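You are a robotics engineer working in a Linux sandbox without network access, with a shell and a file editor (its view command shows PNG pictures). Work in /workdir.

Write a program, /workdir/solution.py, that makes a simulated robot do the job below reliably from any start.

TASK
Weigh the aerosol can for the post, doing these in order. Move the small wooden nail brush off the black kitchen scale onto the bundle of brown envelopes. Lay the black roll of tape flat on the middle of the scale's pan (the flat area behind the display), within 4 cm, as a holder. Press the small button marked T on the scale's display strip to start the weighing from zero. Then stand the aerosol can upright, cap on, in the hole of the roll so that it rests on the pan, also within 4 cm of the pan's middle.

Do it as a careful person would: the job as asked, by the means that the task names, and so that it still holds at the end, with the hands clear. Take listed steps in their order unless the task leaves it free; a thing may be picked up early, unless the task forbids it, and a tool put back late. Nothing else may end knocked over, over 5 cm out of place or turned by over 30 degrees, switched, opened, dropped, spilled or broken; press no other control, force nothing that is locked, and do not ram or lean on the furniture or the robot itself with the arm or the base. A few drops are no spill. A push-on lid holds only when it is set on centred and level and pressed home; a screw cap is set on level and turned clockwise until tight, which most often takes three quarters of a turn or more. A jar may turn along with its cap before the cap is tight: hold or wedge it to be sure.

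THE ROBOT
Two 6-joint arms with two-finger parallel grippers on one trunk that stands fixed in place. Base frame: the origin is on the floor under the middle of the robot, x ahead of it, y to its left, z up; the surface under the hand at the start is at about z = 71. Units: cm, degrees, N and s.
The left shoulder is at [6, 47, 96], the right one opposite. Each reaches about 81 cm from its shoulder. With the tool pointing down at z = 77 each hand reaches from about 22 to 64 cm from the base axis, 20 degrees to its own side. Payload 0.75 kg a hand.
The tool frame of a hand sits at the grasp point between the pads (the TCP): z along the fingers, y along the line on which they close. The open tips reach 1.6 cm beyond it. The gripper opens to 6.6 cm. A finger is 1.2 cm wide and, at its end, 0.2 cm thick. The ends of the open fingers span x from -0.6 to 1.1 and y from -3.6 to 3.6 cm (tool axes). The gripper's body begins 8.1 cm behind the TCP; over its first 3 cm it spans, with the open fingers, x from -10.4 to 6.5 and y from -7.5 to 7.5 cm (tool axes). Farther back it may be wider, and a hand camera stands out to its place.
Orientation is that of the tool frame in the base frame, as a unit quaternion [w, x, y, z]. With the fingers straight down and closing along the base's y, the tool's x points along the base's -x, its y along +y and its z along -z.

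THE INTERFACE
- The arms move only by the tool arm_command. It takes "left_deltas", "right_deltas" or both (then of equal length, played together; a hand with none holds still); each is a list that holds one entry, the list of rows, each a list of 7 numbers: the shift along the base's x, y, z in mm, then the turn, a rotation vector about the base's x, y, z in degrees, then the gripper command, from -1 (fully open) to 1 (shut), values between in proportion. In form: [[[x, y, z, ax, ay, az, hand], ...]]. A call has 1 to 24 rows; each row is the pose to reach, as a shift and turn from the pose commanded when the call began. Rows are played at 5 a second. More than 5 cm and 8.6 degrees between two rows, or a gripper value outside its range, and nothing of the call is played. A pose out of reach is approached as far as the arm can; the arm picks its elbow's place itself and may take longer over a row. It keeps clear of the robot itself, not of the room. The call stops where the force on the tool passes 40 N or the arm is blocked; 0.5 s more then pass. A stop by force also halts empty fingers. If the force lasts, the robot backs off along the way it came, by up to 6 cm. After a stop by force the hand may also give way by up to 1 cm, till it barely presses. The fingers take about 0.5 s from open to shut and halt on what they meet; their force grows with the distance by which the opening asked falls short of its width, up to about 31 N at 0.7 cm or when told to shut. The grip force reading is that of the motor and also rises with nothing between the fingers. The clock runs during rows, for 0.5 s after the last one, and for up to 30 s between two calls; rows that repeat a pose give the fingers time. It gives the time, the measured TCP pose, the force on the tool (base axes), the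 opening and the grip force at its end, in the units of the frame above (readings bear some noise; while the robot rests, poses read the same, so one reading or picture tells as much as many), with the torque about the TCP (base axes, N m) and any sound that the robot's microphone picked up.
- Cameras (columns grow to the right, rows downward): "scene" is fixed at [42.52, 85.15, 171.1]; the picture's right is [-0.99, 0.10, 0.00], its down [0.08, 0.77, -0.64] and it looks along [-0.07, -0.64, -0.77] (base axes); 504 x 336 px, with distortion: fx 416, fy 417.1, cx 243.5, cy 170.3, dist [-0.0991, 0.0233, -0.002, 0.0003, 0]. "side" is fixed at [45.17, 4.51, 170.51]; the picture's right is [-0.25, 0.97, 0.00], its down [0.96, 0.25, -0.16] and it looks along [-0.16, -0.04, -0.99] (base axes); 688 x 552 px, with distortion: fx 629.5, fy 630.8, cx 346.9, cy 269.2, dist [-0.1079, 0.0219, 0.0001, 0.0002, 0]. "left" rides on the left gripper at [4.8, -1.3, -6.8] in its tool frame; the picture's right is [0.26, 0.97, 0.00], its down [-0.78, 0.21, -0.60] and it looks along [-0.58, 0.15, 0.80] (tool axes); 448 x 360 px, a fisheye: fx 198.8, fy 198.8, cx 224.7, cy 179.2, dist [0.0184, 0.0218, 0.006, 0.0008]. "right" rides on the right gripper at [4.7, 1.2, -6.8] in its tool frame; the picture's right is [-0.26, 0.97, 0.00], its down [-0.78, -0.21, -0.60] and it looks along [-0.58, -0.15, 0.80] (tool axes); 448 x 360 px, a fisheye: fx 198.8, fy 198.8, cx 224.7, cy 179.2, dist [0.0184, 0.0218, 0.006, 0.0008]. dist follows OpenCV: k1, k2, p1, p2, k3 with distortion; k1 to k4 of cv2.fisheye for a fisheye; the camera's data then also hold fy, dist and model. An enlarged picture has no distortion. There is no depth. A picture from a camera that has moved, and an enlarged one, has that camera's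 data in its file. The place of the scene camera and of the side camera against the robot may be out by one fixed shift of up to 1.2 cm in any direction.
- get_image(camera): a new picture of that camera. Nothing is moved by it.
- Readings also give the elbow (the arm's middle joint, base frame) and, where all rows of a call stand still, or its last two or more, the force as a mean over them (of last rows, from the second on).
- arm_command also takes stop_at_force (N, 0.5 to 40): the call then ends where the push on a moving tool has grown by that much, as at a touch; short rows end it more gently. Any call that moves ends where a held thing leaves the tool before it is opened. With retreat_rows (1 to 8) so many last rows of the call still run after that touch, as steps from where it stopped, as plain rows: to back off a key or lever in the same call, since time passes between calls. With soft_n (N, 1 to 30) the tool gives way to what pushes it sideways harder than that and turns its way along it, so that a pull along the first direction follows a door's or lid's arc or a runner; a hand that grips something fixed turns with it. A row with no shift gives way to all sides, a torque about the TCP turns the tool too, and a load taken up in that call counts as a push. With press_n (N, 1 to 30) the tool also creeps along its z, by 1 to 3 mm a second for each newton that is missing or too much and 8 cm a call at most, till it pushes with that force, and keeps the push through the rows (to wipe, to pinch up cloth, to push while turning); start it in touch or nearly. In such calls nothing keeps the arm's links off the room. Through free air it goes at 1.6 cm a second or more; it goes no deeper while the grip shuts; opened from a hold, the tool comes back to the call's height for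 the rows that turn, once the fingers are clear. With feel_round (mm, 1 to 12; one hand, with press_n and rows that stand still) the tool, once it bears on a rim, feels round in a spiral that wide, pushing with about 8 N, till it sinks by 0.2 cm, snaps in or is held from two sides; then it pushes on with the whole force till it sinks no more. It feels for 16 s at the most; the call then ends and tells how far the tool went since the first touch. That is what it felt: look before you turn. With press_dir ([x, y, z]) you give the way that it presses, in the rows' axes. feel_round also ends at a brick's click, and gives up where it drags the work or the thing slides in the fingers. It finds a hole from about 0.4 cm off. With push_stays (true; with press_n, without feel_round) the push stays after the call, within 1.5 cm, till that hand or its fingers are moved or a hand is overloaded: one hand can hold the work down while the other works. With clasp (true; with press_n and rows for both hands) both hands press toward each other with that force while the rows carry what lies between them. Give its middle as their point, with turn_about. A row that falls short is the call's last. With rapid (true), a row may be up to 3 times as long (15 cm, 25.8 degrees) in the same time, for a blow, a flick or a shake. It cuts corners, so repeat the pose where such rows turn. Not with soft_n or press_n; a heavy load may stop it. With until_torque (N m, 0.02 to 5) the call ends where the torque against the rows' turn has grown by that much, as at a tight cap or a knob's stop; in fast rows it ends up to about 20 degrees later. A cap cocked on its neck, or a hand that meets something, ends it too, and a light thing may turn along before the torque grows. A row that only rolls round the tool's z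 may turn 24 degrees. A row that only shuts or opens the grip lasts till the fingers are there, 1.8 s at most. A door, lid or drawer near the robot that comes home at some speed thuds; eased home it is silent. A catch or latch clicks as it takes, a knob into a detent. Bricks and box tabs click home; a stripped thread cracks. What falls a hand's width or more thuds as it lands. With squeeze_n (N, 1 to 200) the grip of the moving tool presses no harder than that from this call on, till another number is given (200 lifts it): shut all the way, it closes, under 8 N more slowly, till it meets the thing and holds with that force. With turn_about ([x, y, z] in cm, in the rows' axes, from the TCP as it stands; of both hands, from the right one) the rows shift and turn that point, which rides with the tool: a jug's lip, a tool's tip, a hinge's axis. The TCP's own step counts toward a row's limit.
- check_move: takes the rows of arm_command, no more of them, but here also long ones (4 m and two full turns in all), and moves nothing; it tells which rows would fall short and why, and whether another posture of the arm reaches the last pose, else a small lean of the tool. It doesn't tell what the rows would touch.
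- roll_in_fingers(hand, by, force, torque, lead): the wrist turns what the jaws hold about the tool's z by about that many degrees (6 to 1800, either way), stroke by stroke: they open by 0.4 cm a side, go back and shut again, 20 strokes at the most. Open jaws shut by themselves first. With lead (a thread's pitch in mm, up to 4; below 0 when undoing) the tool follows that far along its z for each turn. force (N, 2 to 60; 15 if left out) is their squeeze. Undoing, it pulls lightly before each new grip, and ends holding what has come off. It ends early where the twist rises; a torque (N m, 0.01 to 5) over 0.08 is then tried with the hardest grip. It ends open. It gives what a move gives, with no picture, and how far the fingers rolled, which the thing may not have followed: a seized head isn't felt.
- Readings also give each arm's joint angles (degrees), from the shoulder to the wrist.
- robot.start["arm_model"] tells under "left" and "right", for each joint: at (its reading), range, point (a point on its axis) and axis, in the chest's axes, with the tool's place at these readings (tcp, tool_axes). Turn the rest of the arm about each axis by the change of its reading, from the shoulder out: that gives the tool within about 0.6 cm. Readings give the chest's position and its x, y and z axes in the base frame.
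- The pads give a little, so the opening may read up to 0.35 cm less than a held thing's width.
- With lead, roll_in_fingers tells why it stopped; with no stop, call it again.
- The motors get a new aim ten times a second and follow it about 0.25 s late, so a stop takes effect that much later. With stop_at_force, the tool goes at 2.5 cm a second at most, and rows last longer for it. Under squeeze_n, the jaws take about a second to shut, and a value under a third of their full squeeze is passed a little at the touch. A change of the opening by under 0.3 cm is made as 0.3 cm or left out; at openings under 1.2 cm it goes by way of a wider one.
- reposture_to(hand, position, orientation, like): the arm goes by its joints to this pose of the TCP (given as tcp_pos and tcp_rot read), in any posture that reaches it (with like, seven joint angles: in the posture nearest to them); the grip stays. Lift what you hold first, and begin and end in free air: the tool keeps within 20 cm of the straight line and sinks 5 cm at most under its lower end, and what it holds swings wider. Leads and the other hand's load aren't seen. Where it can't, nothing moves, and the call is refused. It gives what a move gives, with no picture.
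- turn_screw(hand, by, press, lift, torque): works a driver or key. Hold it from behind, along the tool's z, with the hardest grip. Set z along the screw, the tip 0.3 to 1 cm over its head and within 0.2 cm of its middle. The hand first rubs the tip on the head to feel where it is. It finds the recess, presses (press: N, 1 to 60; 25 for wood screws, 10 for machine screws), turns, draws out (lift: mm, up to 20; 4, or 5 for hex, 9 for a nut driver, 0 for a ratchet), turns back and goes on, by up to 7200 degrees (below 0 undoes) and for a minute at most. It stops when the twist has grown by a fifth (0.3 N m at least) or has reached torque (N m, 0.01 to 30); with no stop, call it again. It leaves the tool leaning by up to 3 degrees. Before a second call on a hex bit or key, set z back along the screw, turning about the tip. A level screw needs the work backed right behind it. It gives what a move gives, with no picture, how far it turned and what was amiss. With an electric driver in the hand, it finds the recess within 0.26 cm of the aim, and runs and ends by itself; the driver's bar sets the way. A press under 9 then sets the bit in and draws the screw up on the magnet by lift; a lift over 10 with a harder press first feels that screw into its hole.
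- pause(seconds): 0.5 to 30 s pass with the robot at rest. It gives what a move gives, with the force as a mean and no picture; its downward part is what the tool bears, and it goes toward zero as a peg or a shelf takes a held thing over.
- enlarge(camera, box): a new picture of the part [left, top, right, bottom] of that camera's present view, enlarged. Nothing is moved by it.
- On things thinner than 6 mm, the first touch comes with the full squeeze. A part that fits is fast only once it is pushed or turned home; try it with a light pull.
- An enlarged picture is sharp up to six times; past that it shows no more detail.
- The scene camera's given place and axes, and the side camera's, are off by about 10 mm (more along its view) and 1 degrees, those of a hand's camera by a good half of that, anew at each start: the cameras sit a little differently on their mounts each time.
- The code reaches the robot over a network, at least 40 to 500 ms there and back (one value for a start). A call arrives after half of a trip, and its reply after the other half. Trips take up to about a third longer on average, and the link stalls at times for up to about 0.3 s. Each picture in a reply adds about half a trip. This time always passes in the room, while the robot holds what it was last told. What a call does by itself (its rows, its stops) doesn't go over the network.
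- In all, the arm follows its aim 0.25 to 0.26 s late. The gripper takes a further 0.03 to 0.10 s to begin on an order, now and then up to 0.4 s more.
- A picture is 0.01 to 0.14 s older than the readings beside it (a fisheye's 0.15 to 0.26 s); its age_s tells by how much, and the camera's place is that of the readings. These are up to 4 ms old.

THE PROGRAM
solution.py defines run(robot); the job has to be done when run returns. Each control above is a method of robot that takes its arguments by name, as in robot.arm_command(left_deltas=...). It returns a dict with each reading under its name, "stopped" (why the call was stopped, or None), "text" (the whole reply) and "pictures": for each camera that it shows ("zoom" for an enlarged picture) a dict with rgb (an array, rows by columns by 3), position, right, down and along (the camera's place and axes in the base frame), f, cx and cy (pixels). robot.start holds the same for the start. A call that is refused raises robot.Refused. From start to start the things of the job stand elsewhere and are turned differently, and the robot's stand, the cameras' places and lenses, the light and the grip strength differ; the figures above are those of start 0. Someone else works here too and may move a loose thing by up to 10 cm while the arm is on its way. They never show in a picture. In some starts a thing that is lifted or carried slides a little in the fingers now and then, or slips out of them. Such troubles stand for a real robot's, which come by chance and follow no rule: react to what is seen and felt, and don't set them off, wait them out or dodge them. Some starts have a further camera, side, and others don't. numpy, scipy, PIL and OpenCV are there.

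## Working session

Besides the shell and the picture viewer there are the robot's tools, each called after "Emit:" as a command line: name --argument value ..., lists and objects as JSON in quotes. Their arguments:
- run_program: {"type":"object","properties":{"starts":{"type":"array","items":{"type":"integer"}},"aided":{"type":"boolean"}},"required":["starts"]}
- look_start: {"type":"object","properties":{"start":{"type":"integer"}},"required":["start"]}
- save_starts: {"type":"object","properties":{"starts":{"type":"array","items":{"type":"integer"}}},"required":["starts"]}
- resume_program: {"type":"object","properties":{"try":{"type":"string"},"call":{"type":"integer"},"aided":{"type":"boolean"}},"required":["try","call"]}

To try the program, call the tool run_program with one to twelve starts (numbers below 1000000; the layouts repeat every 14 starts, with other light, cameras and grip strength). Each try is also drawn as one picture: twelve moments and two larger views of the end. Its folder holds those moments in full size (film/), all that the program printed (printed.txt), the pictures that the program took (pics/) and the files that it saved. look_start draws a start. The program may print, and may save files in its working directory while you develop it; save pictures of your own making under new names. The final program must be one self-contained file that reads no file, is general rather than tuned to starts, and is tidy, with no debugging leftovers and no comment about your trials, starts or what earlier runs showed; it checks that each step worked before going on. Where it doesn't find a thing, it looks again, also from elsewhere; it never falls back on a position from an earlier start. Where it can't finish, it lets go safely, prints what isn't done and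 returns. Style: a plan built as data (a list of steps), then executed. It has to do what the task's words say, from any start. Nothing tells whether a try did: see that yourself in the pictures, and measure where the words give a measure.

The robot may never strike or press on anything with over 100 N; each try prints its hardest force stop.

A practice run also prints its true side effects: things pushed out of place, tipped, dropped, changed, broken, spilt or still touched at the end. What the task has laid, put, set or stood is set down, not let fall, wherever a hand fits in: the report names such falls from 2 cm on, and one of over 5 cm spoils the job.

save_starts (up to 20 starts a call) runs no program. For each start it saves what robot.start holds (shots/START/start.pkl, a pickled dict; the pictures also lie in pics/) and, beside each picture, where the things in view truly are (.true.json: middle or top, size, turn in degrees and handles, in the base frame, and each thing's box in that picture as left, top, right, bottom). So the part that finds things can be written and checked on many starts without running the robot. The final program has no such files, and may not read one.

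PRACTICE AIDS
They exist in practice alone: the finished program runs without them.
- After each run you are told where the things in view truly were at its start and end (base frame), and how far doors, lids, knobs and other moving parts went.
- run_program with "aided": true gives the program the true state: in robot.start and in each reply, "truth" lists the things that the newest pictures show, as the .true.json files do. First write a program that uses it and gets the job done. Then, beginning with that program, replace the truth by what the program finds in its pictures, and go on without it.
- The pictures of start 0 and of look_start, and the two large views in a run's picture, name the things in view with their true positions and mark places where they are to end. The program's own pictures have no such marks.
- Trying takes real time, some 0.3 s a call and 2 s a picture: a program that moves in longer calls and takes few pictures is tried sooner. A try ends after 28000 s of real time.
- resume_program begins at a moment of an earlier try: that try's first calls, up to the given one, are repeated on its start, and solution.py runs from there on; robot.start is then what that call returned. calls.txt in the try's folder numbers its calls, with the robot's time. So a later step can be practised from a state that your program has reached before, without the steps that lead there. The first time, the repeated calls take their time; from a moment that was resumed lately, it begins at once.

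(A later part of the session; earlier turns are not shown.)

```bash
cd /workdir; cat src/c_vision.py src/d_arm.py
```

```text
# ---------------------------------------------------------------- finding things in one picture

CLEAR_STEP = np.array([0.10, 7.0, 10.0, 2.5, 0.035])   # per channel: a slope that half convinces
Sighting = namedtuple("Sighting", "pose points pixels normals sigma support seen")


class View:
    """A picture, its lens, and the pose from which it is believed to be taken."""

    def __init__(self, picture):
        self.picture = picture
        self.rgb = picture["rgb"].astype(np.float32)
        axes = np.column_stack([picture[key] for key in ("right", "down", "along")])
        self.pose = self.given = pose(picture["position"], Rotation.from_matrix(axes).as_matrix())
        red, green, blue = cv2.split(self.rgb)
        light = np.log((red + green + blue) / 3 + 12)
        planes = (light, red - blue, np.minimum(red, green) - blue, blue - red, light)
        self.planes = [cv2.GaussianBlur(plane, (0, 0), 0.8) for plane in planes]
        self.free = np.ones(light.shape, np.uint8)
        if picture.get("model") == "fisheye":
            rows, columns = np.indices(light.shape)
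            self.free[np.hypot(columns - picture["cx"], rows - picture["cy"]) > 216] = 0

    def lens(self, points):
        """Pixels of points that are given in the camera's frame."""
        picture, k = self.picture, self.picture.get("dist")
        x, y, z = np.moveaxis(points, -1, 0)
        if picture.get("model") == "fisheye":
            radius = np.hypot(x, y) + 1e-9
            angle = np.minimum(np.arctan2(radius, z), 1.6)
            a2 = angle * angle
            gain = angle * (1 + a2 * (k[0] + a2 * (k[1] + a2 * (k[2] + a2 * k[3])))) / radius
            x, y = x * gain, y * gain
        else:
            x, y = x / np.maximum(z, 1e-2), y / np.maximum(z, 1e-2)
            if k is not None:
                r2 = np.minimum(x * x + y * y, 1.5)
                gain = 1 + r2 * (k[0] + r2 * (k[1] + r2 * k[4]))
                x, y = (x * gain + 2 * k[2] * x * y + k[3] * (r2 + 2 * x * x),
                        y * gain + 2 * k[3] * x * y + k[2] * (r2 + 2 * y * y))
        return np.stack([picture["f"] * x + picture["cx"],
                         picture.get("fy", picture["f"]) * y + picture["cy"]], -1)

    def project(self, points):
        return self.lens(to_local(self.pose, points))

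    def shows(self, pixels):
        return sample(self.free, pixels, cv2.BORDER_CONSTANT) > 0


def sample(plane, pixels, beyond=cv2.BORDER_REPLICATE):
    """The plane's values at an array of pixel positions."""
    grid = np.clip(pixels, -9, 9999).astype(np.float32)
    grid = grid.reshape(-1, pixels.shape[-2], 2)
    values = cv2.remap(plane, grid, None, cv2.INTER_LINEAR, borderMode=beyond)
    return values.reshape(pixels.shape[:-1] + plane.shape[2:])


def conviction(slope, channel):
    """How surely (0 to 1) a drop of this size is an edge."""
    slope = np.where(channel == SHADE, np.abs(slope), np.maximum(slope, 0)) / CLEAR_STEP[channel]
    return slope * slope / (1 + slope * slope)


def trace(view, outline, frame):
    """An outline in the picture: pixels, outward unit normals and pixels per cm."""
    pixels, ahead, outside = (view.project(to_base(frame, outline.points + 0.05 * step))
                              for step in (0, outline.along, outline.out))
    normals = unit(ahead - pixels)[:, ::-1] * (1, -1)
    normals *= np.where(((outside - pixels) * normals).sum(1) < 0, -1, 1)[:, None]
    density = view.picture["f"] / np.linalg.norm(to_base(frame, outline.points) - view.pose[:3, 3], axis=1)
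    return pixels, normals, density


def nearest_edges(view, outline, pixels, normals, density, reach):
    """For each outline point the offset (pixels) of the best edge within reach (cm), and its worth."""
    window = np.clip(reach * density, 2.0, 40.0)
    steps = np.arange(-math.ceil(window.max()) - 2, math.ceil(window.max()) + 2.1, 0.5)
    slope = np.zeros((len(pixels), len(steps) - 2), np.float32)
    for channel in np.unique(outline.channel):
        rows = outline.channel == channel
        spread = (normals[rows, ::-1] * (1, -1) * np.clip(0.08 * density[rows], 0.7, 2.5)[:, None])[:, None]
        line = pixels[rows, None] + normals[rows, None] * steps[:, None]
        profile = sum(sample(view.planes[channel], line + k * spread) for k in range(-2, 3)) / 5
        slope[rows] = profile[:, :-2] - profile[:, 2:]
    channel = outline.channel[:, None]
    size = np.where(channel == SHADE, np.abs(slope), slope)
    steps, before, middle, after = steps[2:-2], size[:, :-2], size[:, 1:-1], size[:, 2:]
    worth = conviction(middle, channel) * (middle >= np.maximum(before, after)) * (middle > 0)
    worth *= np.abs(steps) <= window[:, None]
    liking = worth * np.abs(middle) ** 0.3 * np.exp(-0.7 * (steps / window[:, None]) ** 2)
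    best = (np.arange(len(pixels)), liking.argmax(1))
    bend = np.minimum(before[best] - 2 * middle[best] + after[best], -1e-6)
    return steps[best[1]] + np.clip(0.25 * (before[best] - after[best]) / bend, -0.25, 0.25), worth[best]


def fit(view, outline_of, guess, doubt, reaches=(1.2, 0.9, 0.6, 0.4, 0.25, 0.15), visible=None):
    """Pull an outline onto the picture's edges.  doubt: how far off the guess may be (3 cm, 3 degrees)."""
    doubt, change = np.asarray(doubt, float), np.zeros(6)
    for reach in reaches:
        frame = moved(guess, change[:3], change[3:])
        whole = outline_of(to_local(frame, view.pose[:3, 3]))
        keep = view.shows(view.project(to_base(frame, whole.points)))
        if visible is not None:
            keep &= visible(to_base(frame, whole.points))
        if keep.sum() < 10:
            return None
        outline = select(whole, keep)
        pixels, normals, density = trace(view, outline, frame)
        offsets, worth = nearest_edges(view, outline, pixels, normals, density, reach)
        found = pixels + normals * offsets[:, None]
        sigma = np.hypot(0.5, 0.04 * density)
        slopes = np.column_stack([
            ((view.project(to_base(moved(frame, step[:3], step[3:]), outline.points)) - pixels) * normals).sum(1)
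            for step in 0.01 * np.eye(6)]) / 0.01
        step, miss = np.zeros(6), offsets
        for slack in (reach, reach / 2, reach / 3, reach / 4):
            trust = worth * outline.weight / (1 + (miss / np.hypot(sigma, slack * density)) ** 2) ** 2
            weighted = slopes.T * trust / np.hypot(sigma, reach * density / 2) ** 2
            step = np.linalg.solve(weighted @ slopes + np.diag(doubt ** -2.0), weighted @ offsets - change / doubt ** 2)
            miss = offsets - slopes @ step
        change += step
    trust = worth * outline.weight / (1 + (miss / (3 * sigma)) ** 2) ** 2
    good = trust > 0.15
    return Sighting(moved(guess, change[:3], change[3:]), outline.points[good], found[good], normals[good],
                    (sigma / np.sqrt(trust + 1e-9))[good], trust.sum() / outline.weight.sum(),
                    outline.weight.sum() / whole.weight.sum())


def peaks(score, count, spacing):
    """The cells (row, column) of a map's best local maxima."""
    summit = (score >= cv2.dilate(score, np.ones((spacing, spacing), np.uint8))) & (score > 0.15)
    cells = np.argwhere(summit)
    return [tuple(cell) for cell in cells[np.argsort(-score[summit])[:count]]]


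def search_flat(view, outline_of, height, attitudes, area, count=3, cell=0.25, slack=3):
    """Likely poses of a low thing.  attitudes: its possible poses at x = y = 0; area: x0, y0, x1, y1."""
    margin = round(15 / cell)
    xs, ys = (np.arange(area[k] - 15, area[k + 2] + 15, cell) for k in (0, 1))
    pixels = view.project(np.stack(np.broadcast_arrays(xs[None], ys[:, None], height), -1))
    free = cv2.erode(view.shows(pixels).astype(np.uint8), np.ones((3, 3), np.uint8)).astype(np.float32)
    maps, slopes = {}, {}

    def evidence(channel, way):
        if channel not in slopes:
            plane = cv2.GaussianBlur(sample(view.planes[channel], pixels), (0, 0), 0.6)
            slopes[channel] = [cv2.Sobel(plane, cv2.CV_32F, *order) / -8 for order in ((1, 0), (0, 1))]
        if (channel, way) not in maps:
            (sx, sy), (c, s, _) = slopes[channel], level(way * 22.5)
            aligned = (sx * c + sy * s) ** 2 / (sx * sx + sy * sy + 1e-9)
            sure = (conviction(sx * c + sy * s, channel) * aligned ** 2 * free).astype(np.float32)
            sure = cv2.dilate(sure, cv2.getStructuringElement(cv2.MORPH_ELLIPSE, (2 * slack - 1,) * 2))
            sure = cv2.GaussianBlur(np.maximum(sure, 0.2 * (1 - free)), (0, 0), slack / 2)
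            maps[channel, way] = np.ascontiguousarray(sure[::2, ::2])
        return maps[channel, way]

    rows, columns = (len(ys) + 1) // 2 - margin, (len(xs) + 1) // 2 - margin
    scores = np.zeros((len(attitudes), rows, columns), np.float32)
    for score, attitude in zip(scores, attitudes):
        outline = outline_of(to_local(attitude, UP * 500))
        offsets = np.round(to_base(attitude, outline.points)[:, :2] / cell / 2).astype(int) + margin // 2
        outward = outline.out @ attitude[:3, :3].T
        for (i, j), out, channel, weight in zip(offsets, outward, outline.channel, outline.weight):
            score += weight * evidence(channel, round(bearing(out) / 22.5) % 16)[j:j + rows, i:i + columns]
        score /= outline.weight.sum()
    return [moved(attitudes[scores[:, j, i].argmax()], (xs[2 * i + margin], ys[2 * j + margin], 0))
            for j, i in peaks(scores.max(0), count, 5)]


def search_standing_can(view, foot, area, count=3):
    """Likely poses of the upright can: a yellow cap over a paler, less yellow body."""
    xs, ys = (np.arange(area[k], area[k + 2], 0.5) for k in (0, 1))
    grid = np.stack(np.broadcast_arrays(xs[None], ys[:, None], foot), -1)
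    toward = unit((view.pose[:3, 3] - grid) * (1, 1, 0))
    red, green, blue = cv2.split(cv2.GaussianBlur(view.rgb, (0, 0), 1.0))
    yellow = np.clip((2 * np.minimum(red, green) - red - blue) / (red + 40) / 0.25, 0, 1) * view.free
    pale = np.clip(np.minimum(blue, green) / 90, 0, 1) * (1 - yellow) * view.free
    navy = np.clip((blue - red) / 20, 0, 1) * view.free

    def share(plane, sides, heights):
        return np.mean([sample(plane, view.project(
            grid + np.cross(UP, toward) * side + toward * math.sqrt(max(0, 8 - side * side)) + UP * height),
            cv2.BORDER_CONSTANT) for side in sides for height in heights], 0)

    cap = share(yellow, (-2, 0, 2), (17.3, 19, 20.8)) - share(yellow, (-3.9, 3.9), (17.5, 20))
    body = share(pale, (-2, 0, 2), (7, 11, 14.5)) - 0.4 * share(pale, (-3.9, 3.9), (7, 13))
    score = (cap * (0.6 + 0.3 * body + 0.2 * share(navy, (-1.5, 1.5), (1.0, 2.0, 16.0)))).astype(np.float32)
    return [pose(grid[cell]) for cell in peaks(score, count, 5)]


# ---------------------------------------------------------------- the shape of an arm
# Joints: waist, shoulder, elbow, forearm roll, wrist pitch, wrist roll.

UPPER_ARM, CRANK, FOREARM, HAND_LENGTH = 30.58, 11.24, 30.0, 19.97
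JOINT_RANGE = np.array([[-175, -104, 2, -175, -105, -175], [175, 70, 178, 175, 126, 175]])
JOINT_SIGNS = {"left": np.array([-1, 1, 1, -1, 1, -1]), "right": np.ones(6)}
STRETCH = 59.7          # the farthest that the wrist goes from the shoulder
WIDE = 6.6              # the gripper's full opening
PALM_BALLS = np.array([     # x, y, z and radius in the tool's frame
    (0, -5.2, -10.6, 3.0), (0, 5.2, -10.6, 3.0), (0, 0, -12, 4.4), (0, 0, -18, 4.2),
    (4.8, 0, -8.6, 2.6), (-8.4, 0, -10.6, 3.2), (-5.2, 0, -12.6, 3.0)])


def spin(axis, angles):
    return Rotation.from_euler(axis, np.reshape(angles, (-1, 1)), degrees=True).as_matrix()


def attitude(heading, pitch):
    """Tool axes that point along a bearing and this far below the level, and close level."""
    return turn(UP * heading) @ turn((0, 90 + pitch, 0))


def finger_balls(opening):
    return np.array([(0, side * (opening / 2 + out), z, radius) for side in (-1, 1)
                     for out, z, radius in ((0.4, 0.8, 0.9), (0.9, -1.4, 1.6), (2.0, -5.0, 2.5))])


class Arm(namedtuple("Arm", "shoulder offsets tip", defaults=(0, np.eye(4)))):
    """Kinematics for many postures at once.  offsets and tip: what the joint readings miss."""

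    def links(self, joints):
        """The tool's poses, the elbows and the wrists."""
        q = (np.reshape(joints, (-1, 6)) + self.offsets).T
        waist = spin("z", q[0])
        forearm = waist @ spin("y", q[1] + q[2])
        elbow = self.shoulder + UPPER_ARM * (waist @ spin("y", q[1] + CRANK))[:, :, 2]
        wrist = elbow + FOREARM * forearm[:, :, 2]
        tools = np.tile(np.eye(4), (len(wrist), 1, 1))
        tools[:, :3, :3] = forearm @ Rotation.from_euler("ZYZ", q[3:].T, degrees=True).as_matrix()
        tools[:, :3, 3] = wrist + HAND_LENGTH * tools[:, :3, 2]
        return tools @ self.tip, elbow, wrist

    def tool(self, joints):
        return self.links(joints)[0][0]

    def solve(self, tools, bend):
        """Postures for tool poses, or as near as the arm reaches.  bend: the wrist pitch's sign."""
        tools = np.reshape(tools, (-1, 4, 4)) @ inverse(self.tip)
        x, y, z = (tools[:, :3, 3] - HAND_LENGTH * tools[:, :3, 2] - self.shoulder).T
        span = np.clip(np.sqrt(x * x + y * y + z * z), 5, STRETCH)
        waist, slant = np.degrees([np.arctan2(y, x), np.arctan2(np.hypot(x, y), z)])
        upper, fore = (np.degrees(np.arccos((a * a + span * span - b * b) / (2 * a * span)))
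                       for a, b in ((UPPER_ARM, FOREARM), (FOREARM, UPPER_ARM)))
        rest = (spin("z", waist) @ spin("y", slant + fore)).transpose(0, 2, 1) @ tools[:, :3, :3]
        wrist = np.degrees([np.arctan2(bend * rest[:, 1, 2], bend * rest[:, 0, 2]),
                            bend * np.arccos(np.clip(rest[:, 2, 2], -1, 1)),
                            np.arctan2(bend * rest[:, 2, 1], -bend * rest[:, 2, 0])])
        return np.column_stack([waist, slant - upper - CRANK, upper + fore + CRANK, *wrist]) - self.offsets

    def strain(self, joints):
        """How awkward postures are: stretched, near a joint's stop or with a straight wrist."""
        span = np.linalg.norm(self.links(joints)[2] - self.shoulder, axis=1)
        room = np.minimum(joints - JOINT_RANGE[0], JOINT_RANGE[1] - joints).min(1)
        pitch = np.abs(joints[:, 4])
        return (excess(span - 51, 4) + excess(25 - pitch, 8) + excess(15 - room, 8)
                + (joints[:, 3] / 90) ** 2 + (joints[:, 5] / 150) ** 2
                + 100 * ((span > STRETCH - 0.2) | (room < 2) | (pitch < 9)))

    def hull(self, joints, balls):
        """Centres (postures x balls x 3) and radii of balls on the tool and along the arm."""
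        tools, elbow, wrist = self.links(joints)
        on_tool = balls[:, :3] @ tools[:, :3, :3].transpose(0, 2, 1) + tools[:, None, :3, 3]
        on_arm = [start[:, None] + (end - start)[:, None] * np.linspace(0.1, 0.9, 5)[:, None]
                  for start, end in ((wrist, elbow), (elbow, self.shoulder))]
        return np.concatenate([on_tool, *on_arm], 1), np.r_[balls[:, 3], np.full(10, 4.2)]


def excess(amount, scale):
    return (np.maximum(amount, 0) / scale) ** 2


# ---------------------------------------------------------------- a hand's own fingers in its camera

def finger_outline(opening):
    """The edges of both fingers near their tips, in the tool's frame."""
    back = np.linspace(0.1, 3.5, 12)[:, None]
    parts = []
    for side in (-1, 1):
        lines = [((0.52, 0.11, 1.6), (0.2, 0.433, -1), (1, 0, 0))]
        if opening > WIDE - 0.6:
            lines += [((-0.5, -0.19, 1.6), (-0.353, 0.095, -1), (-1, 0, 0)),
                      ((-0.4, -0.19, 1.6), (0.24, 0, 0), (0, 0, 1))]
        for start, along, out in lines:
            points = np.add(start, (0, 0.547 * opening, 0)) + back * along
            parts.append(edge(points * (1, side, 1), unit(along) * (1, side, 1), out, SHADE))
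    return join(*parts)


def mount_shift(views, openings):
    """How far a hand's camera sits from its given place.  The views' poses are in the tool's frame."""
    best = np.zeros(3)
    for step, count, blur in ((0.1, 15, 1.5), (0.025, 6, 0.5)):
        axis = step * np.arange(-count, count + 1)
        shifts = best + np.stack(np.meshgrid(axis, axis, axis), -1).reshape(-1, 3)
        score = -0.5 * (shifts ** 2).sum(1)
        for view, opening in zip(views, openings):
            outline = finger_outline(opening)
            normals = trace(view, outline, np.eye(4))[1]
            plane = cv2.GaussianBlur(view.planes[SHADE], (0, 0), blur)
            pixels = view.project(outline.points - shifts[:, None])
            score += conviction(sample(plane, pixels - normals) - sample(plane, pixels + normals), SHADE).sum(1)
        best = shifts[score.argmax()]
    return best


def mask_fingers(view, tool, opening):
    """Strike the hand's own fingers from what its picture shows."""
    sections = [(1.65, -0.5, 0.55, -0.2, 0.15), (-2.3, -1.85, 1.3, 0.15, 1.8), (-2.6, -1.9, 1.35, 0.2, 2.7),
                (-3.6, -2.2, 1.5, 0.3, 3.6), (-5, -2.6, 1.8, 0.4, 3.9), (-9, -2.6, 2.2, 0.4, 4.5)]
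    for side in (-1, 1):
        rings = [[(x, side * (0.547 * opening + y), z) for x in (far, near) for y in (inner, outer)]
                 for z, far, near, inner, outer in sections]
        for front, back in zip(rings, rings[1:]):
            corners = np.clip(view.project(to_base(tool, front + back)), -2000, 2000)
            cv2.fillConvexPoly(view.free, cv2.convexHull(corners.round().astype(np.int32)), 0)
    view.free = cv2.erode(view.free, np.ones((5, 5), np.uint8))
```

```bash
cd /workdir; cat src/e_world.py src/f_hand.py
```

```text
# ---------------------------------------------------------------- what is believed about the room

FIXED_CAMERAS = ("scene", "side")
SUPPORTS = ("scale", "bundle")
WORK_AREA = (19, -52, 82, 52)
PLATFORM = (pose((-12.5, 0, 0)), (30.0, 70.0, 83.5, 0.0))       # the robot's own stand
FAR_GOODS = (30.0, 70.0, 86.0, 0.0)                             # the boxes on the table beyond the scale


def six(cm, degrees):
    return np.repeat([cm, degrees], 3).astype(float)


CAMERA_DOUBT = six(1.4, 1.0)
WOBBLE = six(0.15, 0.35)        # the part of an arm's error that changes as it moves
ARM_DOUBT = np.r_[0.7, 1.0, 1.0, 2.5, 2.5, 2.5, 0.5, 0.5, 0.5, six(0.25, 0.6), WOBBLE]
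SIGHTING_DOUBT = six(0.07, 0.7)
SURPRISE = 30.0                 # a sighting that disagrees more than this shows a thing that has moved


class World:
    """An extended Kalman filter over the things' poses and the errors of cameras and arms."""

    def __init__(self, start):
        doubts = {**dict.fromkeys(FIXED_CAMERAS, CAMERA_DOUBT), **dict.fromkeys(HANDS, ARM_DOUBT),
                  **dict.fromkeys(SHAPES, np.ones(6))}
        ends = np.cumsum([len(doubt) for doubt in doubts.values()])
        self.block = {name: np.arange(end - len(doubts[name]), end) for name, end in zip(doubts, ends)}
        self.state = np.zeros(ends[-1])
        self.spread = np.diag(np.concatenate(list(doubts.values())) ** 2)
        self.frames, self.holders, self.joints, self.openings, self.mounts = {}, {}, {}, {}, {}
        self.shoulders = {hand: np.add(start["chest position"], start["arm_model"][hand]["point"][1])
                          for hand in HANDS}
        self.read(start)
        for hand in HANDS:
            self.mounts[hand] = inverse(self.read_tool(hand)) @ View(start["pictures"][hand]).given

    def read(self, reply):
        """Take in the arms' readings."""
        for hand in HANDS:
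            joints = np.delete(reply[hand + "_joint angles"], 2) * JOINT_SIGNS[hand]
            kept = math.exp(-np.abs(joints - self.joints.get(hand, joints)).max() / 12)
            self.joints[hand], self.openings[hand] = joints, reply[hand + "_opening"]
            wobble = self.block[hand][-6:]
            self.state[wobble] *= kept
            self.spread[wobble] *= kept
            self.spread[:, wobble] *= kept
            self.spread[wobble, wobble] += (1 - kept * kept) * WOBBLE ** 2

    def part(self, name, state=None):
        return (self.state if state is None else state)[self.block[name]]

    def read_tool(self, hand):
        return Arm(self.shoulders[hand]).tool(self.joints[hand])

    def arm(self, hand, state=None):
        errors = self.part(hand, state)
        return Arm(self.shoulders[hand] + errors[6:9], errors[:6], small(errors[9:15] + errors[15:]))

    def tool(self, hand, state=None):
        return self.arm(hand, state).tool(self.joints[hand])

    def eye(self, camera, view, state=None):
        if camera in HANDS:
            return self.tool(camera, state) @ self.mounts[camera]
        return view.given @ small(self.part(camera, state))

    def pose(self, name, state=None):
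        frame = self.frames[name] @ small(self.part(name, state))
        return self.tool(self.holders[name], state) @ frame if name in self.holders else frame

    def put(self, name, frame, doubt, holder=None):
        """Believe a thing to be here, whatever was believed before."""
        block = self.block[name]
        self.state[block] = self.spread[block] = self.spread[:, block] = 0
        self.spread[block, block] = np.square(doubt)
        self.holders.pop(name, None)
        self.frames[name] = frame
        if holder:
            self.holders[name], self.frames[name] = holder, inverse(self.tool(holder)) @ frame

    def forget(self, name):
        self.frames.pop(name, None)
        self.holders.pop(name, None)

    def loosen(self, name, doubt):
        self.spread[self.block[name], self.block[name]] += np.square(doubt)

    def floor(self, name, place):
        """The height of what a thing at this place lies on, and whether it surely lies flat on that."""
        for other in SUPPORTS:
            if other in self.frames and name not in SUPPORTS:
                body = SHAPES[other].body
                gap = beside(place, self.pose(other), body)
                if gap < SHAPES[name].body[1]:
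                    return TABLE + body[2], gap < -0.8
        return TABLE, True

    def lay(self, name, frame, doubt):
        """Believe a thing to rest within doubt (cm) of here."""
        floor, flat = self.floor(name, frame[:3, 3])
        if flat:
            self.put(name, flat_pose(*frame[:2, 3], floor, bearing(frame[:3, 0])), (doubt, doubt, 0.06, 0.3, 0.3, 10))
        else:
            self.put(name, frame, six(doubt, 12))

    def weigh(self, misses, sources, name):
        """The state and spread that a measurement of a thing leads to, and how unlikely it is."""
        state, block = self.state, self.block[name]
        for _ in range(3):
            miss = misses(state)
            slopes = np.zeros((len(miss), len(state)))
            for i in np.concatenate([self.block[source] for source in {name, *sources}]):
                slopes[:, i] = (misses(state + 1e-3 * (np.arange(len(state)) == i)) - miss) / 1e-3
            news = slopes @ (state - self.state) - miss
            blur = slopes[:, block] * SIGHTING_DOUBT
            precision = np.linalg.inv(slopes @ self.spread @ slopes.T + blur @ blur.T + np.eye(len(miss)))
            gain = self.spread @ slopes.T @ precision
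            state = self.state + gain @ news
        spread = self.spread - gain @ slopes @ self.spread
        return state, (spread + spread.T) / 2, news @ precision @ news

    def accept(self, name, sighting, camera, view):
        """Take in a sighting, unless it contradicts what is believed."""
        period, turned = SHAPES[name].period, bearing(self.pose(name)[:3, :3].T @ sighting.pose[:3, 0])
        points = sighting.points @ turn(UP * (period * round(turned / period) if period else turned)).T
        sigma = sighting.sigma * math.sqrt(max(1, len(points) / 20))

        def misfit(in_camera):
            return ((view.lens(in_camera) - sighting.pixels) * sighting.normals).sum(1) / sigma

        def misses(state):
            return misfit(to_local(self.eye(camera, view, state), to_base(self.pose(name, state), points)))

        state, spread, surprise = self.weigh(misses, (camera, self.holders.get(name, camera)), name)
        if surprise > SURPRISE + (misfit(to_local(view.pose, to_base(sighting.pose, sighting.points))) ** 2).sum():
            return False
        self.state, self.spread = state, spread
        return True

    def showing(self, name, camera, view):
        """The share of a thing's outline that a picture ought to show, if it is where it is believed."""
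        frame, eye = self.pose(name), self.eye(camera, view)
        points = to_base(frame, SHAPES[name].outline(to_local(frame, eye[:3, 3])).points)
        return np.mean(view.shows(view.lens(to_local(eye, points))) & self.in_sight(points, eye[:3, 3], (name, camera)))

    def sightings(self, name, camera, view):
        """The fits of a thing in a picture, near its believed place or anywhere, the best first."""
        shape, guesses, area, floor = SHAPES[name], [], WORK_AREA, TABLE + 0.9 * (name not in SUPPORTS)
        view.pose = self.eye(camera, view)

        def visible(points):
            return self.in_sight(points, view.pose[:3, 3], (name, camera))

        if name in self.frames:
            guesses.append(self.pose(name))
            x, y, _ = place = guesses[0][:3, 3]
            area, floor = (x - 13, y - 13, x + 13, y + 13), self.floor(name, place)[0]
        if name == "can" and name not in self.holders:
            guesses += search_standing_can(view, floor, area)
        elif name not in self.holders:
            attitudes = [flat_pose(0, 0, floor, yaw) for yaw in range(0, max(shape.period, 1), 6)]
            guesses += search_flat(view, shape.outline, floor + shape.level, attitudes, area)
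        fits = (fit(view, shape.outline, guess, (1, 1, 1.5, 4, 4, 6), visible=visible) for guess in guesses
                if guess[0, 3] < self.far_edge() + 3 - shape.body[1])
        return sorted(filter(None, fits), key=lambda one: -one.support * min(1, one.seen + 0.3))

    def observe(self, name, camera, view):
        """Look for a thing in a picture: True if it is seen, False if it is missed, None if it is hidden."""
        showing = self.showing(name, camera, view) if name in self.frames else 1.0
        if showing < 0.3:
            return None
        for one in self.sightings(name, camera, view)[:2]:
            clearness = one.support / SHAPES[name].plain
            if name in self.frames and clearness > 0.55 and one.seen > 0.3 and self.accept(name, one, camera, view):
                return True
            if clearness > 0.7 and one.seen > 0.5 and showing > 0.45:
                if name in self.holders:
                    self.put(name, one.pose, six(1.5, 10), self.holders[name])
                else:
                    self.lay(name, one.pose, 5.0)
                self.accept(name, one, camera, view)
                return True
        return False if showing > 0.6 else None

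    def far_edge(self):
        """Where the boxes on the far table begin."""
        return self.pose("scale")[0, 3] + 27 if "scale" in self.frames else WORK_AREA[2]

    def bodies(self, ignore=()):
        return [(self.pose(name), SHAPES[name].body) for name in self.frames if name not in ignore]

    def arm_balls(self, hand):
        centres, radii = self.arm(hand).hull(self.joints[hand], np.r_[PALM_BALLS, finger_balls(self.openings[hand])])
        return centres[0], radii

    def in_sight(self, points, eye, ignore):
        """Which points no other thing and no arm hides from an eye."""
        rays, lengths = unit(eye - points), np.linalg.norm(eye - points, axis=1)[:, None]
        steps = np.minimum(np.geomspace(0.8, 40, 18), lengths)
        clear = np.ones(len(points), bool)
        for frame, body in self.bodies(ignore):
            clear &= outside(points[:, None] + rays[:, None] * steps[..., None], frame, body).min(1) > 0.1
        for centres, radii in (self.arm_balls(hand) for hand in HANDS if hand not in ignore):
            offsets = centres - points[:, None]
            along = np.clip((offsets * rays[:, None]).sum(2), 0, lengths)
            clear &= (np.linalg.norm(offsets - along[..., None] * rays[:, None], axis=2) > radii).all(1)
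        return clear

    def clearance(self, hand, joints, balls, ignore=()):
        """For each posture, the gap between the arm with these balls on its tool and all else."""
        centres, radii = self.arm(hand).hull(joints, balls)
        bodies = [PLATFORM, (pose((self.far_edge() + FAR_GOODS[0], 0, 0)), FAR_GOODS), *self.bodies(ignore)]
        gaps = [centres[..., 2] - TABLE] + [outside(centres, frame, body) for frame, body in bodies]
        others, sizes = self.arm_balls(other_hand(hand))
        gaps += [np.linalg.norm(centres - other, axis=2) - size - 2 for other, size in zip(others, sizes)]
        return (np.min(gaps, 0) - radii).min(1)


def other_hand(hand):
    return HANDS[1 - HANDS.index(hand)]


# ---------------------------------------------------------------- moving one hand

PLAY = np.array([0.25, 1.05, 0.5, 0.4, 0.4, 0.4])      # how far a joint's aim leads it against friction
MARGIN = 3.0                                            # the gap to keep from things on the way


class Trouble(Exception):
    """A step did not go as planned."""


def dense(postures, step):
    """Postures along straight lines in joint space."""
    legs = [np.linspace(a, b, 2 + int(np.abs(b - a).max() / step))[1:] for a, b in zip(postures, postures[1:])]
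    return np.vstack([postures[0], *legs])


def change(start, end):
    """The shift and the turn from one pose to another."""
    return end[:3, 3] - start[:3, 3], turn_of(end[:3, :3] @ start[:3, :3].T)


def backed(tools, distance):
    """Tool poses drawn back along the fingers."""
    return tools @ pose((0, 0, -distance))


class Hand:
    """One arm.  Poses are where the tool truly is, as far as the world knows."""

    def __init__(self, robot, world, name):
        self.robot, self.world, self.name = robot, world, name
        self.slack, self.grip = np.zeros(6), -1.0

    @property
    def joints(self):
        return self.world.joints[self.name]

    @property
    def tool(self):
        return self.world.tool(self.name)

    @property
    def opening(self):
        return self.world.openings[self.name]

    @property
    def load(self):
        return next((thing for thing, holder in self.world.holders.items() if holder == self.name), None)

    def command(self, rows, **options):
        rows = [[*map(float, row), self.grip] for row in rows]
        reply = self.robot.arm_command(**{self.name + "_deltas": [rows]}, **options)
        self.world.read(reply)
        return reply

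    def open_to(self, opening):
        self.grip = 1 - 2 * opening / WIDE
        self.command(np.zeros((2, 6)))

    def follow(self, postures, pace=3.5, touch=None):
        """Go through postures at pace (cm a row).  With touch (N), stop at a touch and tell so."""
        path = dense([self.joints, *postures], 0.5)
        aims = [path[0] + self.slack]
        for posture, step in zip(path[1:], np.diff(path, axis=0)):
            self.slack = np.clip(self.slack + 20 * step, -PLAY, PLAY)
            aims.append(posture + self.slack)
        aims, arm = dense(aims, 0.5), Arm(self.world.shoulders[self.name])
        tools = arm.links(aims)[0]
        swing = Rotation.from_matrix(tools[1:, :3, :3] @ tools[:-1, :3, :3].transpose(0, 2, 1)).magnitude()
        effort = np.cumsum(np.r_[0, np.max([np.linalg.norm(np.diff(tools[:, :3, 3], axis=0), axis=1) / pace,
                                            np.degrees(swing) / 6.5, np.abs(np.diff(aims, axis=0)).max(1) / 9], 0)])
        marks = np.linspace(0, effort[-1], 2 + int(effort[-1]))
        tools = arm.links(np.column_stack([np.interp(marks, effort, column) for column in aims.T]))[0]
        for first in range(0, len(tools) - 1, 22):
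            rows = [np.concatenate(change(tools[first], tool)) * six(10, 1) for tool in tools[first + 1:first + 23]]
            reply = self.command(rows + rows[-1:] * 2, **({"stop_at_force": touch} if touch else {}))
            if self.load:
                self.world.loosen(self.load, six(0.1, 1.0))
            if reply["stopped"]:
                self.slack = np.zeros(6)
                if touch and "as much as was asked" in reply["stopped"]:
                    return True
                raise Trouble(f"the {self.name} hand was {reply['stopped']}")
        return False

    def glide(self, target, pace=2.0, touch=None):
        """Go straight to a pose."""
        start = self.tool
        shift, twist = change(start, target)
        shares = np.linspace(0, 1, 2 + int(np.linalg.norm(shift) / 2 + np.linalg.norm(twist) / 5))[1:]
        line = [moved(start, share * shift, share * twist) for share in shares]
        postures = self.world.arm(self.name).solve(line, np.sign(self.joints[4]))
        if np.abs(np.diff(np.vstack([self.joints, postures]), axis=0)).max() > 60:
            raise Trouble(f"the {self.name} wrist can't follow a straight line there")
        return self.follow(postures, pace, touch)

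    def settle(self, target, tolerance, point=(0, 0, 0)):
        """Go straight to a pose, and on till this point of the tool is within tolerance of its place."""
        for _ in range(4):
            if np.linalg.norm(to_base(self.tool, point) - to_base(target, point)) < tolerance:
                return
            self.glide(target)

    def balls(self):
        parts = [PALM_BALLS, finger_balls(self.opening)]
        if self.load:
            held = inverse(self.tool) @ self.world.pose(self.load)
            parts.append(np.column_stack([to_base(held, BALLS[self.load][:, :3]), BALLS[self.load][:, 3]]))
        return np.vstack(parts)

    def rate(self, tools, balls=PALM_BALLS, ignore=(), margin=MARGIN):
        """The better posture for each of these tool poses, and how awkward or cramped it is."""
        arm = self.world.arm(self.name)
        postures = np.array([arm.solve(tools, bend) for bend in (1, -1)])
        costs = np.array([arm.strain(joints) for joints in postures])
        postures, costs = postures[costs.argmin(0), np.arange(costs.shape[1])], costs.min(0)
        fair = costs < 100
        if fair.any():
            gaps = self.world.clearance(self.name, postures[fair], balls, (self.load, *ignore))
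            costs[fair] += excess(margin - gaps, margin / 2.5) + 100 * (gaps < 0)
        return postures, costs

    def detours(self, goal):
        """Ways to a posture: straight, or lifted by more and more and drawn toward the shoulder."""
        arm, ends = self.world.arm(self.name), np.array([self.joints, goal])
        tools = arm.links(ends)[0]
        yield ends
        for rise in (0, 2, 4, 7, 11, 16, 22):
            height = tools[:, 2, 3].max() + rise
            first, last = (arm.solve(moved(tool, UP * (height - tool[2, 3])), np.sign(end[4]))[0]
                           for tool, end in zip(tools, ends))
            yield np.array([ends[0], first, last, goal])
            if first[4] * last[4] > 0:
                middle = arm.tool((first + last) / 2)
                inward = unit((arm.shoulder - middle[:3, 3]) * (1, 1, 0))
                for pull in (-8, 0, 8, 15):
                    via = moved(middle, pull * inward + UP * (height - middle[2, 3]))
                    yield np.array([ends[0], first, arm.solve(via, np.sign(first[4]))[0], last, goal])

    def travel(self, goal):
        """Go to a posture by the shortest way that keeps clear of everything."""
        arm, balls, ranking = self.world.arm(self.name), self.balls(), []
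        for way in self.detours(goal):
            path = dense(way, 2.5)
            steps = np.r_[0, np.linalg.norm(np.diff(arm.links(path)[0][:, :3, 3], axis=0), axis=1)]
            gaps = self.world.clearance(self.name, path, balls, (self.load,))
            from_ends = np.minimum(np.cumsum(steps), steps.sum() - np.cumsum(steps))
            wanted = np.minimum(MARGIN / 2 if self.load else MARGIN, min(gaps[0], gaps[-1]) + 0.4 * from_ends)
            wanted = wanted + 4 * (np.abs(path[:, 4]) < 25) * (way[0, 4] * goal[4] < 0) * np.minimum(1, from_ends / 5)
            barred = (way < JOINT_RANGE[0]).any() or (way > JOINT_RANGE[1]).any()
            cost = steps.sum() + 0.05 * np.abs(np.diff(way, axis=0)).max(1).sum() + 1000 * barred
            ranking.append((cost + excess(wanted - gaps, 0.15).max(), (gaps - np.minimum(wanted, 0.5)).min(), way))
        _, room, way = min(ranking, key=lambda entry: entry[0])
        if room < -0.5:
            raise Trouble(f"the {self.name} hand has no clear way")
        ahead = []
        for start, end in zip(way, way[1:]):
            if start[4] * end[4] > 0:
                ahead.append(end)
                continue
            if ahead:
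                self.follow(ahead)
            self.flip_wrist(end)
            ahead = []
        if ahead:
            self.follow(ahead, 2.5 if self.load else 3.5)

    def flip_wrist(self, posture):
        """Go by the joints to a posture whose wrist is bent the other way."""
        tool = Arm(self.world.shoulders[self.name]).tool(posture)
        reply = self.robot.reposture_to(
            hand=self.name, position=tool[:3, 3].tolist(),
            orientation=np.roll(Rotation.from_matrix(tool[:3, :3]).as_quat(), 1).tolist(),
            like=np.insert(posture * JOINT_SIGNS[self.name], 2, 0).tolist())
        self.world.read(reply)
        self.slack = np.zeros(6)
        if reply["stopped"] or self.joints[4] * posture[4] < 0:
            raise Trouble(f"the {self.name} arm didn't change its posture")
```

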